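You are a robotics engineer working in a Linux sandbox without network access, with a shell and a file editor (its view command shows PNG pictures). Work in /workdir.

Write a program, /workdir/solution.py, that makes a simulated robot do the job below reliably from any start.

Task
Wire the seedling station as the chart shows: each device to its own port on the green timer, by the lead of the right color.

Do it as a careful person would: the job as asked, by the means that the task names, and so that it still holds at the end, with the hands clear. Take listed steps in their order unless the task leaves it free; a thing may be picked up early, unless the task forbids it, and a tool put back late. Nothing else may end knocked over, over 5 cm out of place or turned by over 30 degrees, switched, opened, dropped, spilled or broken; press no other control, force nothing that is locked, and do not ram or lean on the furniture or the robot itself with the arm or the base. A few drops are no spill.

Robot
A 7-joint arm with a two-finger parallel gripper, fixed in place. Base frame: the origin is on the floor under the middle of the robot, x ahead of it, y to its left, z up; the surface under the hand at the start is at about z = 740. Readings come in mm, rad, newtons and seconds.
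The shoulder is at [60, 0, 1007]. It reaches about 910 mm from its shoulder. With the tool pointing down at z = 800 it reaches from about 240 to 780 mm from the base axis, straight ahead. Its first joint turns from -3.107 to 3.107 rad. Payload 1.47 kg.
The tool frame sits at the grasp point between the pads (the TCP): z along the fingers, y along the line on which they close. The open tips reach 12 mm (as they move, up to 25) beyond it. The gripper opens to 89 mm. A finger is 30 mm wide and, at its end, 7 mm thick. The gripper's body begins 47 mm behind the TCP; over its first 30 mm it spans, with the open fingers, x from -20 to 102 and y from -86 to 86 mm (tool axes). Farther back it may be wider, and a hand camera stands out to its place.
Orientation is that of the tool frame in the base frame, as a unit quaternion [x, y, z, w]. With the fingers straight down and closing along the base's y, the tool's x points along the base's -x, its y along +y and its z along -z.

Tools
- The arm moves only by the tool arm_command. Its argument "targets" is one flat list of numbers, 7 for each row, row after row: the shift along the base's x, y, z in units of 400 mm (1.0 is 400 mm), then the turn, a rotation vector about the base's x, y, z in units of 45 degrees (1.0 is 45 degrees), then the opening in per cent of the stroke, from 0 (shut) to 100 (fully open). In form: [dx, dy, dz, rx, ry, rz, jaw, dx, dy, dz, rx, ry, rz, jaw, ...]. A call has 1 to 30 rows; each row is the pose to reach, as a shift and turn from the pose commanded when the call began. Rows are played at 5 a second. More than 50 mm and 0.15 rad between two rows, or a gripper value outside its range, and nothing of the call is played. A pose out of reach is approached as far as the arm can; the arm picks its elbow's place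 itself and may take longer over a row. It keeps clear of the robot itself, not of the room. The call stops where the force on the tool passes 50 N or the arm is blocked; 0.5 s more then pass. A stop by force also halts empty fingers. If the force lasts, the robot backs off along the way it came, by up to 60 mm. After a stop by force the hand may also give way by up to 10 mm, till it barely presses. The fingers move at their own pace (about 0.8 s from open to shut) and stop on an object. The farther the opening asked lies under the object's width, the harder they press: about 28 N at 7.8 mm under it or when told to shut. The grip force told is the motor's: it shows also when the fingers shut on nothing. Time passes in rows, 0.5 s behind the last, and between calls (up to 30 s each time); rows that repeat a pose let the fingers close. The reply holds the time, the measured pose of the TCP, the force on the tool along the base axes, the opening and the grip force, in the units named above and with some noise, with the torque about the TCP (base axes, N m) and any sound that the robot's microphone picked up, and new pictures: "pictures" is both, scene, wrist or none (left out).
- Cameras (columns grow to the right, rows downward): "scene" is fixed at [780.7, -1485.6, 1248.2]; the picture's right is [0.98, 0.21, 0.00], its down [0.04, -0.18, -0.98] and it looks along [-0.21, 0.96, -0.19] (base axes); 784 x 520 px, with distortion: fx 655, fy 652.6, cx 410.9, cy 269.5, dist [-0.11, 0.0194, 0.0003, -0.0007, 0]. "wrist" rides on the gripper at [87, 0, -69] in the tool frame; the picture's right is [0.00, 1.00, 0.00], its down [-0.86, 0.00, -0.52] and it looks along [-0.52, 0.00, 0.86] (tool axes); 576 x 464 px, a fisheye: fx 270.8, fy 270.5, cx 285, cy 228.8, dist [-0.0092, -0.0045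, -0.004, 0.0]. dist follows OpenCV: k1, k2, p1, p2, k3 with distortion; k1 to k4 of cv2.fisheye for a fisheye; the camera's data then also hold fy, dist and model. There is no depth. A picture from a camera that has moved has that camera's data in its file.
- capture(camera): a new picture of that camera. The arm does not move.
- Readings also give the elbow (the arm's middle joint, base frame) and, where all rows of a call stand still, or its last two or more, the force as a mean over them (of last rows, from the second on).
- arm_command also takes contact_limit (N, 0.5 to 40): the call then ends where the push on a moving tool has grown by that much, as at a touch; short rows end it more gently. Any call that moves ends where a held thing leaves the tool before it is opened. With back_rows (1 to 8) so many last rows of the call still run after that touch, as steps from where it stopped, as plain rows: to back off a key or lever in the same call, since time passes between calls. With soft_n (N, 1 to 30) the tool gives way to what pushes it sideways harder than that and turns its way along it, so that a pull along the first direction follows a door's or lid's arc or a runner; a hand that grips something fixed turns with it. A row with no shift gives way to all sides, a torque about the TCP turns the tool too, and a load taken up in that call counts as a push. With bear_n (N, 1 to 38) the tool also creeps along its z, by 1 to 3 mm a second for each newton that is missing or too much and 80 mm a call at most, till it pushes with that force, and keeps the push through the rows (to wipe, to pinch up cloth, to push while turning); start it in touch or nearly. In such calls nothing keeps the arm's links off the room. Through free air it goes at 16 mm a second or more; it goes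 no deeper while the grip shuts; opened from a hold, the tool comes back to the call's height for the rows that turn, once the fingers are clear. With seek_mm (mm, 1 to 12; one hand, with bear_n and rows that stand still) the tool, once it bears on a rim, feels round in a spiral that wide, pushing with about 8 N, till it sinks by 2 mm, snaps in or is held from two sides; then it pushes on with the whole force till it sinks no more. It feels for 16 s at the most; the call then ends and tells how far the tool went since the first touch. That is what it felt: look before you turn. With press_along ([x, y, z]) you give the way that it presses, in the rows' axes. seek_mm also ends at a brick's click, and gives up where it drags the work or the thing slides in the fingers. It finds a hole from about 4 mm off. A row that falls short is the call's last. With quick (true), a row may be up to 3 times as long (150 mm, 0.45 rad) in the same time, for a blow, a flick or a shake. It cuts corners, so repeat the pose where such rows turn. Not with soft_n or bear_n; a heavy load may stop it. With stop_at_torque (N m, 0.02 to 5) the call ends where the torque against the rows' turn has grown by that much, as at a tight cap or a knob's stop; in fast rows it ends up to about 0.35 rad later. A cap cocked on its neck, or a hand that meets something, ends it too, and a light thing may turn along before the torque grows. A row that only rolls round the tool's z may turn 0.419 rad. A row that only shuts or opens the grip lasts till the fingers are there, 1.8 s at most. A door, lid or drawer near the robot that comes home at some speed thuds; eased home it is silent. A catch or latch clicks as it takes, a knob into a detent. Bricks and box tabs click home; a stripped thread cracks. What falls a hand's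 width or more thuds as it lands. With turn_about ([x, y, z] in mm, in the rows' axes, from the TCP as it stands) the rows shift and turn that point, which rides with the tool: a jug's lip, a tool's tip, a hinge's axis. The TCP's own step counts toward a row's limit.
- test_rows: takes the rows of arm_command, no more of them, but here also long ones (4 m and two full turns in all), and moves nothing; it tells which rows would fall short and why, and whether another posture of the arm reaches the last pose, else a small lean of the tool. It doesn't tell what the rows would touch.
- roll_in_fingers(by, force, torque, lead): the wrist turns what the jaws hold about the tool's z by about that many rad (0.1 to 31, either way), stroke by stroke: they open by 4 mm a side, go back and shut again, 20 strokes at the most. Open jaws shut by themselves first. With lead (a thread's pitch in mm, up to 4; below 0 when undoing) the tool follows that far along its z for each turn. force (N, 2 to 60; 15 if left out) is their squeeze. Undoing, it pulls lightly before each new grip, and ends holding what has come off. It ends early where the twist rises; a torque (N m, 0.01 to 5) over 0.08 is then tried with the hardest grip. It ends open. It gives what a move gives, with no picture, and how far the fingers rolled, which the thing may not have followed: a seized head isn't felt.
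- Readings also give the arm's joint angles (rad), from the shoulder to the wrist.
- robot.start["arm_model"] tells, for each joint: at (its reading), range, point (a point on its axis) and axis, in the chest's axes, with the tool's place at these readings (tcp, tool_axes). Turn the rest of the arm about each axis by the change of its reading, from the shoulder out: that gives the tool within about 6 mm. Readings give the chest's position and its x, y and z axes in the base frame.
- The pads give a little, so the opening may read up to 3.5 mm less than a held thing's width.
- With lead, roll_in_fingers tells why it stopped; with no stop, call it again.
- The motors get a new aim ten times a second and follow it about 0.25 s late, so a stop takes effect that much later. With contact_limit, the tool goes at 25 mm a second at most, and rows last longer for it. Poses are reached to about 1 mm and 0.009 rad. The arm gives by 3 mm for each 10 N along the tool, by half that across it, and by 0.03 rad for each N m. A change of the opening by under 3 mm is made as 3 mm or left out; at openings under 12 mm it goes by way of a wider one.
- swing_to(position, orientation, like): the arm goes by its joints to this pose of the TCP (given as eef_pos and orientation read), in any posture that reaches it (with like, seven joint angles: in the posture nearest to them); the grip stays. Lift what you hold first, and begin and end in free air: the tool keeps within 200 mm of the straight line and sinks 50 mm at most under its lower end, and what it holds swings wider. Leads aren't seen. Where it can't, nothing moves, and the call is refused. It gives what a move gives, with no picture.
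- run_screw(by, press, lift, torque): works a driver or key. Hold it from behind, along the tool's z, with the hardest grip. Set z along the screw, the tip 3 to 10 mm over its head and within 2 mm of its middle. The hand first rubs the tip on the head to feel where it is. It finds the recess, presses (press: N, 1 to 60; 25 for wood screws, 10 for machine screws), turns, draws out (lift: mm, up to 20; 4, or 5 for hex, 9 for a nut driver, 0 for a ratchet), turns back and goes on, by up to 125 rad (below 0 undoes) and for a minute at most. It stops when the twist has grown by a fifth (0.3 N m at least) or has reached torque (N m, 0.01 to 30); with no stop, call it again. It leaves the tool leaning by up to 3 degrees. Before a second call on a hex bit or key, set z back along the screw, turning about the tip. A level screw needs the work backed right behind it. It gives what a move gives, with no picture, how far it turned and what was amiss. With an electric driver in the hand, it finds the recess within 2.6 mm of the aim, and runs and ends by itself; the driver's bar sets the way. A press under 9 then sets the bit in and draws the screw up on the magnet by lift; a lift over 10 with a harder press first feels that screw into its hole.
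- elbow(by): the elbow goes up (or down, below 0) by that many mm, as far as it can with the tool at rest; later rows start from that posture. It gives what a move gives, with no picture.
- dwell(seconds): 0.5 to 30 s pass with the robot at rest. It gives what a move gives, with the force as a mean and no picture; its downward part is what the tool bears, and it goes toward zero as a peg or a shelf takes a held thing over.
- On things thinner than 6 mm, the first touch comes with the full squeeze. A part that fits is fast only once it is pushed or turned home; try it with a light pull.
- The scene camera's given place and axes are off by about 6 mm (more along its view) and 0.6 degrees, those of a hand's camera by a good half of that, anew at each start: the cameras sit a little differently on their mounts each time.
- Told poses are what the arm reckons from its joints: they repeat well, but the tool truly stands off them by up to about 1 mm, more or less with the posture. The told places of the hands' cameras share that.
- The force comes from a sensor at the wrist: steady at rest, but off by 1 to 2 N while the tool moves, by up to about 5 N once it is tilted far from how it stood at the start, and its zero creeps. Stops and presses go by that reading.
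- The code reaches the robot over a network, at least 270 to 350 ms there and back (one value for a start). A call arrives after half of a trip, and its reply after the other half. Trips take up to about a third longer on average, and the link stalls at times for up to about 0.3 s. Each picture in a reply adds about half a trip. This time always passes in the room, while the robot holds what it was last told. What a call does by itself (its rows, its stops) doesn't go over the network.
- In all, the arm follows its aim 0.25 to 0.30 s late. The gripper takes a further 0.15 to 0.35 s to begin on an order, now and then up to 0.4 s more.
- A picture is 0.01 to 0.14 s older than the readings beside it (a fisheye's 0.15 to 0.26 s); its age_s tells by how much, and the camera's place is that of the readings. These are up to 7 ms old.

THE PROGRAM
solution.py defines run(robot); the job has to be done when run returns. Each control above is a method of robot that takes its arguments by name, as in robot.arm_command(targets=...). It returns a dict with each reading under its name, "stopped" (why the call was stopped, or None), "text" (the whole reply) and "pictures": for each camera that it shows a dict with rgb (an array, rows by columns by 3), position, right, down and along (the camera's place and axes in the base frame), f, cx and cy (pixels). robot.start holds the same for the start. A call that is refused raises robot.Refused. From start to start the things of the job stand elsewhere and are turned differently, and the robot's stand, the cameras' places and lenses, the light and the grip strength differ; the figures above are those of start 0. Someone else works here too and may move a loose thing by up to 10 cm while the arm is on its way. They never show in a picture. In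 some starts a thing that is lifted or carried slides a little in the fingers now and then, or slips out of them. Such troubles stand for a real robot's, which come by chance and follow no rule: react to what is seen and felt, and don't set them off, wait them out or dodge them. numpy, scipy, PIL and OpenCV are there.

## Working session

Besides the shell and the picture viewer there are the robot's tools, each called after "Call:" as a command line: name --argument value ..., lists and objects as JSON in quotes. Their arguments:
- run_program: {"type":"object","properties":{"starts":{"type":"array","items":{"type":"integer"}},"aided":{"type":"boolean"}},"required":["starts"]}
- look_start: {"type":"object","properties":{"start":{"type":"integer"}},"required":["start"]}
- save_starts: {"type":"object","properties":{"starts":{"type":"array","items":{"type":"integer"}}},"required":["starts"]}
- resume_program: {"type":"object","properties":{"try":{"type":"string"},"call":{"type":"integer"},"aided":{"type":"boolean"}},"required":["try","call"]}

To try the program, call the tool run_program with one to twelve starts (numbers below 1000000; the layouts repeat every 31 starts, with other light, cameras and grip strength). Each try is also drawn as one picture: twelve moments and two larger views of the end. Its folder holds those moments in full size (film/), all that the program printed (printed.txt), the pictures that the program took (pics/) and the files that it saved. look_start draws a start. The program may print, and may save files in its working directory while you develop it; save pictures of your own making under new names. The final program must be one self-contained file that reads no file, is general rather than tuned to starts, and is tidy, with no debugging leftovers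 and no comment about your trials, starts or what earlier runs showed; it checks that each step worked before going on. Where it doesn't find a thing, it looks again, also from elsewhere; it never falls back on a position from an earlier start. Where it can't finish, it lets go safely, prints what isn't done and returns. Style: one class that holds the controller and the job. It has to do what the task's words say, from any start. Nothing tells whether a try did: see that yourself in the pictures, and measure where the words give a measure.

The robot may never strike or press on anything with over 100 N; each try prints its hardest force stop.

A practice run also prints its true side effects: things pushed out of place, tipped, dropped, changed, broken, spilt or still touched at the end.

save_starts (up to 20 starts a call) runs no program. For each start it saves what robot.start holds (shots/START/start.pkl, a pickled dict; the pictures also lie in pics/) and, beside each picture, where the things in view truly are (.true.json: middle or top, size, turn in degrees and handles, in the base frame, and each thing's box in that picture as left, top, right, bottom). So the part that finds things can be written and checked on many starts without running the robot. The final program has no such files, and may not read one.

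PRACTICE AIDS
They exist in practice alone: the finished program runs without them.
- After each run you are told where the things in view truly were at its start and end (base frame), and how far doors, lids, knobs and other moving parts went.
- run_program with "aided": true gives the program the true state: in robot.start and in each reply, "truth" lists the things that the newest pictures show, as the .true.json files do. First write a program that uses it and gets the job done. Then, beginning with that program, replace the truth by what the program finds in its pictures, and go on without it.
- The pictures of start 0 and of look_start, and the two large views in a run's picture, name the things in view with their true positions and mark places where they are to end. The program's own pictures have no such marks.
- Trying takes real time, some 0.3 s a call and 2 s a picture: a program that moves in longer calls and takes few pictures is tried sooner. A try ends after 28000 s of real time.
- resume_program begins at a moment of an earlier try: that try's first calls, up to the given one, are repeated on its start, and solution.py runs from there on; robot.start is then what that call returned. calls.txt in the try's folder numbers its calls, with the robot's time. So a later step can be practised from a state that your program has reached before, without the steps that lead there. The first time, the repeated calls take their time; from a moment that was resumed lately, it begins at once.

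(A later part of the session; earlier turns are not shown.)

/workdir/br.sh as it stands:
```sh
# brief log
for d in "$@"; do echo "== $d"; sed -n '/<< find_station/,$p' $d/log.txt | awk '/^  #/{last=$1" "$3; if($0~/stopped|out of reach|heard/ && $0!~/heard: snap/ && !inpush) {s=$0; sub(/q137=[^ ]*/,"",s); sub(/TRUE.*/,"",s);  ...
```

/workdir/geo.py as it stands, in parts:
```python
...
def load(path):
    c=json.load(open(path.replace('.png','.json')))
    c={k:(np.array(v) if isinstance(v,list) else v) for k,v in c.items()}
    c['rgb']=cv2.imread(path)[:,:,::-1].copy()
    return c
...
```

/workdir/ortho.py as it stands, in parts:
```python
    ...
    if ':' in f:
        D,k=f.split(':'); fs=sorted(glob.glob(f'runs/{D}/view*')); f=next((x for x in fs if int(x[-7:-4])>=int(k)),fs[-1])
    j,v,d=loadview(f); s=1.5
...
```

View /workdir/v/a.jpg

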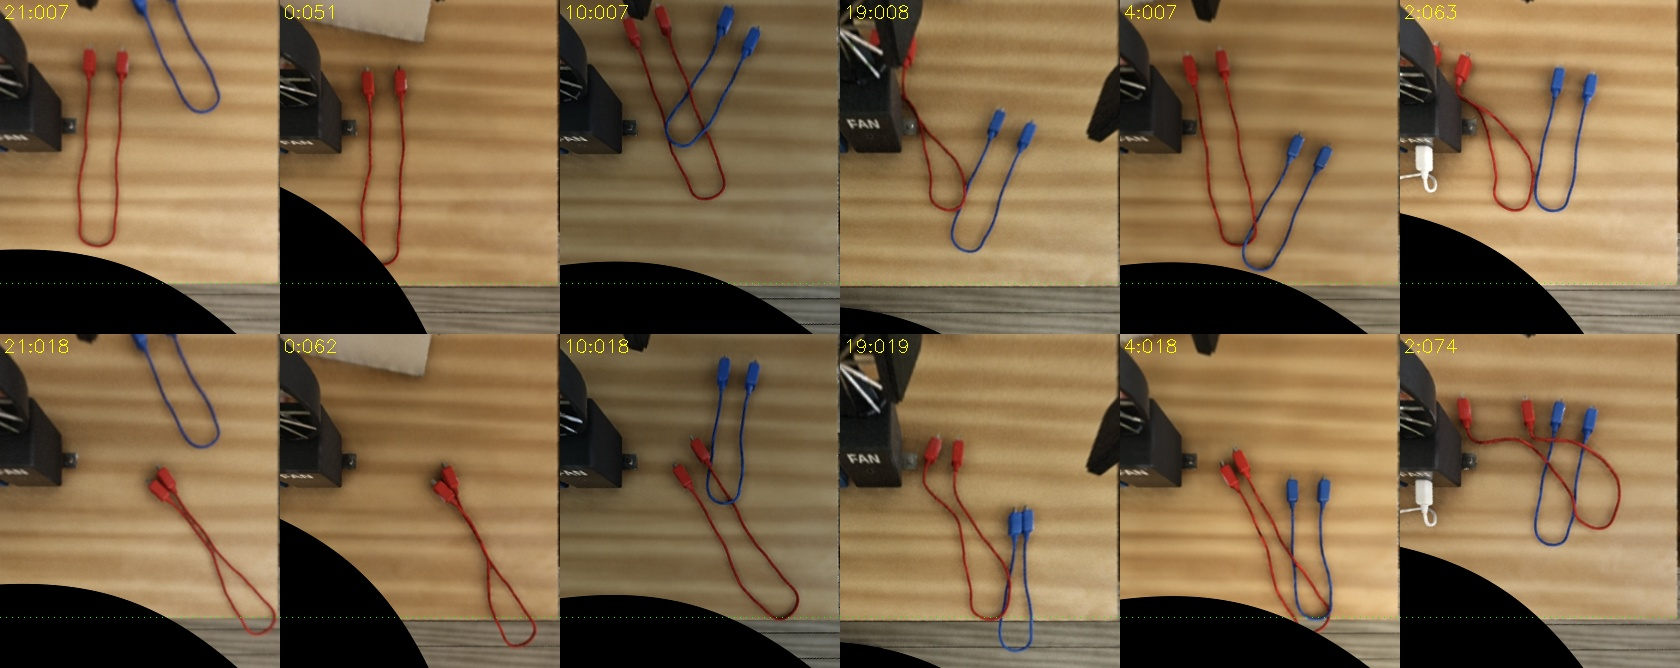

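```bash
cd /workdir && sed -n '/#373 /,/#392 /p' runs/011_start2/log.txt | grep '^  #' | sed 's/q137=[^ ]*//; s/; the commanded.*//; s/TRUE.*//' | cut -c1-200; cat > wr.py <<'E'
import sys,glob,pickle,numpy as np,cv2
# wr.py ncol scale run:call ...
n=int(sys.argv[1]); s=float(sys.argv[2]); ims=[]
for f in sys.argv[3:]:
    if ':' in f:
        D,k=f.split(':'); fs=sorted(glob.glob(f'runs/{D}/view*')); f=next((x for x in fs if int(x[-7:-4])>=int(k)),fs[-1])
    im=cv2.resize(pickle.load(open(f,'rb'))['shot']['rgb'][::-1,::-1,::-1],None,fx=s,fy=s,interpolation=cv2.INTER_AREA if s<1 else cv2.INTER_CUBIC).copy()
    cv2.putText(im,f.split('start')[1].replace('/view_',':')[:-4],(3,18),0,.6,(0,255,255),1); ims.append(im)
ims+=[0*ims[0]]*(-len(ims)%n)
cv2.imwrite('v/a.jpg',np.vstack([np.hstack(ims[i:i+n]) for i in range(0,len(ims),n)]))
E
python wr.py 3 0.9 011_start2:373 011_start2:383 011_start2:385
```

```text
  #373 arm_ t=1172.0 at=[-130.7, 53.4, 64.5, 14.0, -0.2, -0.1] F=[0.1, -0.6, 0.1] w=22.0  PIC 
  #374 arm_ t=1174.2 at=[-125.3, 55.2, 30.2, 15.4, 0.3, -0.0] F=[-0.3, -0.7, 0.3] w=22.0   
  #375 arm_ t=1176.9 at=[-125.4, 55.1, 4.6, 15.5, 0.0, 0.1] F=[-0.3, -0.5, 0.5] w=22.0   stopped in row 8: the force on the tool changed by as much as was asked
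  #376 arm_ t=1178.0 at=[-125.7, 55.2, 5.8, 15.5, 0.0, 0.1] F=[-0.2, -0.6, 0.3] w=22.0   
  #377 arm_ t=1184.3 at=[-125.7, 55.3, 5.7, 15.5, 0.0, 0.1] F=[-0.2, -0.5, 0.1] w=5.5   
  #378 arm_ t=1189.9 at=[-91.8, 118.6, 29.2, 15.0, -0.1, -0.1] F=[0.3, -6.0, 0.3] w=6.0   stopped in row 9: the force on the tool changed by as much as was asked
  #379 arm_ t=1191.7 at=[-91.1, 118.7, 6.8, 15.0, -0.1, -0.1] F=[-0.1, -5.5, 1.0] w=6.0   
  #380 arm_ t=1194.1 at=[-90.8, 117.5, 7.1, 14.6, 0.1, -0.4] F=[0.1, -6.1, 1.0] w=29.5   
  #381 arm_ t=1195.4 at=[-93.0, 116.5, 64.2, 15.0, -0.5, 0.1] F=[1.1, -11.9, -2.9] w=29.2   
  #382 arm_ t=1198.2 at=[-87.4, 115.5, 114.4, 21.5, -3.1, -0.5] F=[0.8, -15.5, -6.4] w=28.0   stops so far: 1, the hardest at 74 N | stopped in row 5: the force on the tool passed its limit at 74 N (t
  #383 arm_ t=1200.9 at=[-88.4, 110.8, 110.6, 21.0, -3.7, -0.6] F=[0.2, -6.7, -2.4] w=29.2  PIC stops so far: 1, the hardest at 74 N | 
  #384 arm_ t=1204.6 at=[-79.2, 6.3, 125.3, 5.7, -2.9, 2.2] F=[1.7, 19.1, -1.8] w=32.8   stops so far: 2, the hardest at 74 N | stopped in row 6: the force on the tool passed its limit at 61 N (the re
  #385 arm_ t=1205.9 at=[-78.8, 7.3, 125.6, 5.5, -2.9, 2.2] F=[1.4, 17.3, -1.3] w=32.5  PIC stops so far: 2, the hardest at 74 N | 
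  #386 arm_ t=1209.1 at=[-136.2, -5.4, 66.3, 12.2, 1.5, 0.8] F=[16.5, 45.6, 0.1] w=28.8  PIC stops so far: 2, the hardest at 74 N | 
  #387 arm_ t=1211.4 at=[-138.9, -6.0, 34.8, 16.4, 0.5, -0.4] F=[16.1, 41.4, 1.3] w=29.2   stops so far: 2, the hardest at 74 N
  #388 arm_ t=1213.8 at=[-134.9, 0.2, 17.3, 17.1, 1.0, 0.2] F=[8.6, 23.4, 2.9] w=26.5   stops so far: 2, the hardest at 74 N | stopped in row 8: the force on the tool changed by as much as was asked
  #389 arm_ t=1215.2 at=[-138.4, 1.3, 74.0, 16.9, 0.7, 0.4] F=[10.5, 27.4, 0.0] w=26.0   stops so far: 2, the hardest at 74 N
  #390 arm_ t=1216.6 at=[-104.7, 73.1, 138.4, 26.1, -0.3, -0.8] F=[-0.5, -0.6, -0.2] w=21.5   stops so far: 2, the hardest at 74 N | stopped in row 4: the held thing left the tool
  #391 arm_ t=1217.8 at=[-104.5, 73.3, 138.3, 26.1, -0.3, -0.8] F=[-0.1, -1.0, 0.1] w=21.5  PIC stops so far: 2, the hardest at 74 N | 
  #392 arm_ t=1221.0 at=[-163.9, 37.5, 66.3, 58.1, -9.8, 0.1] F=[0.3, -0.3, -0.1] w=21.5  PIC stops so far: 2, the hardest at 74 N | 
```

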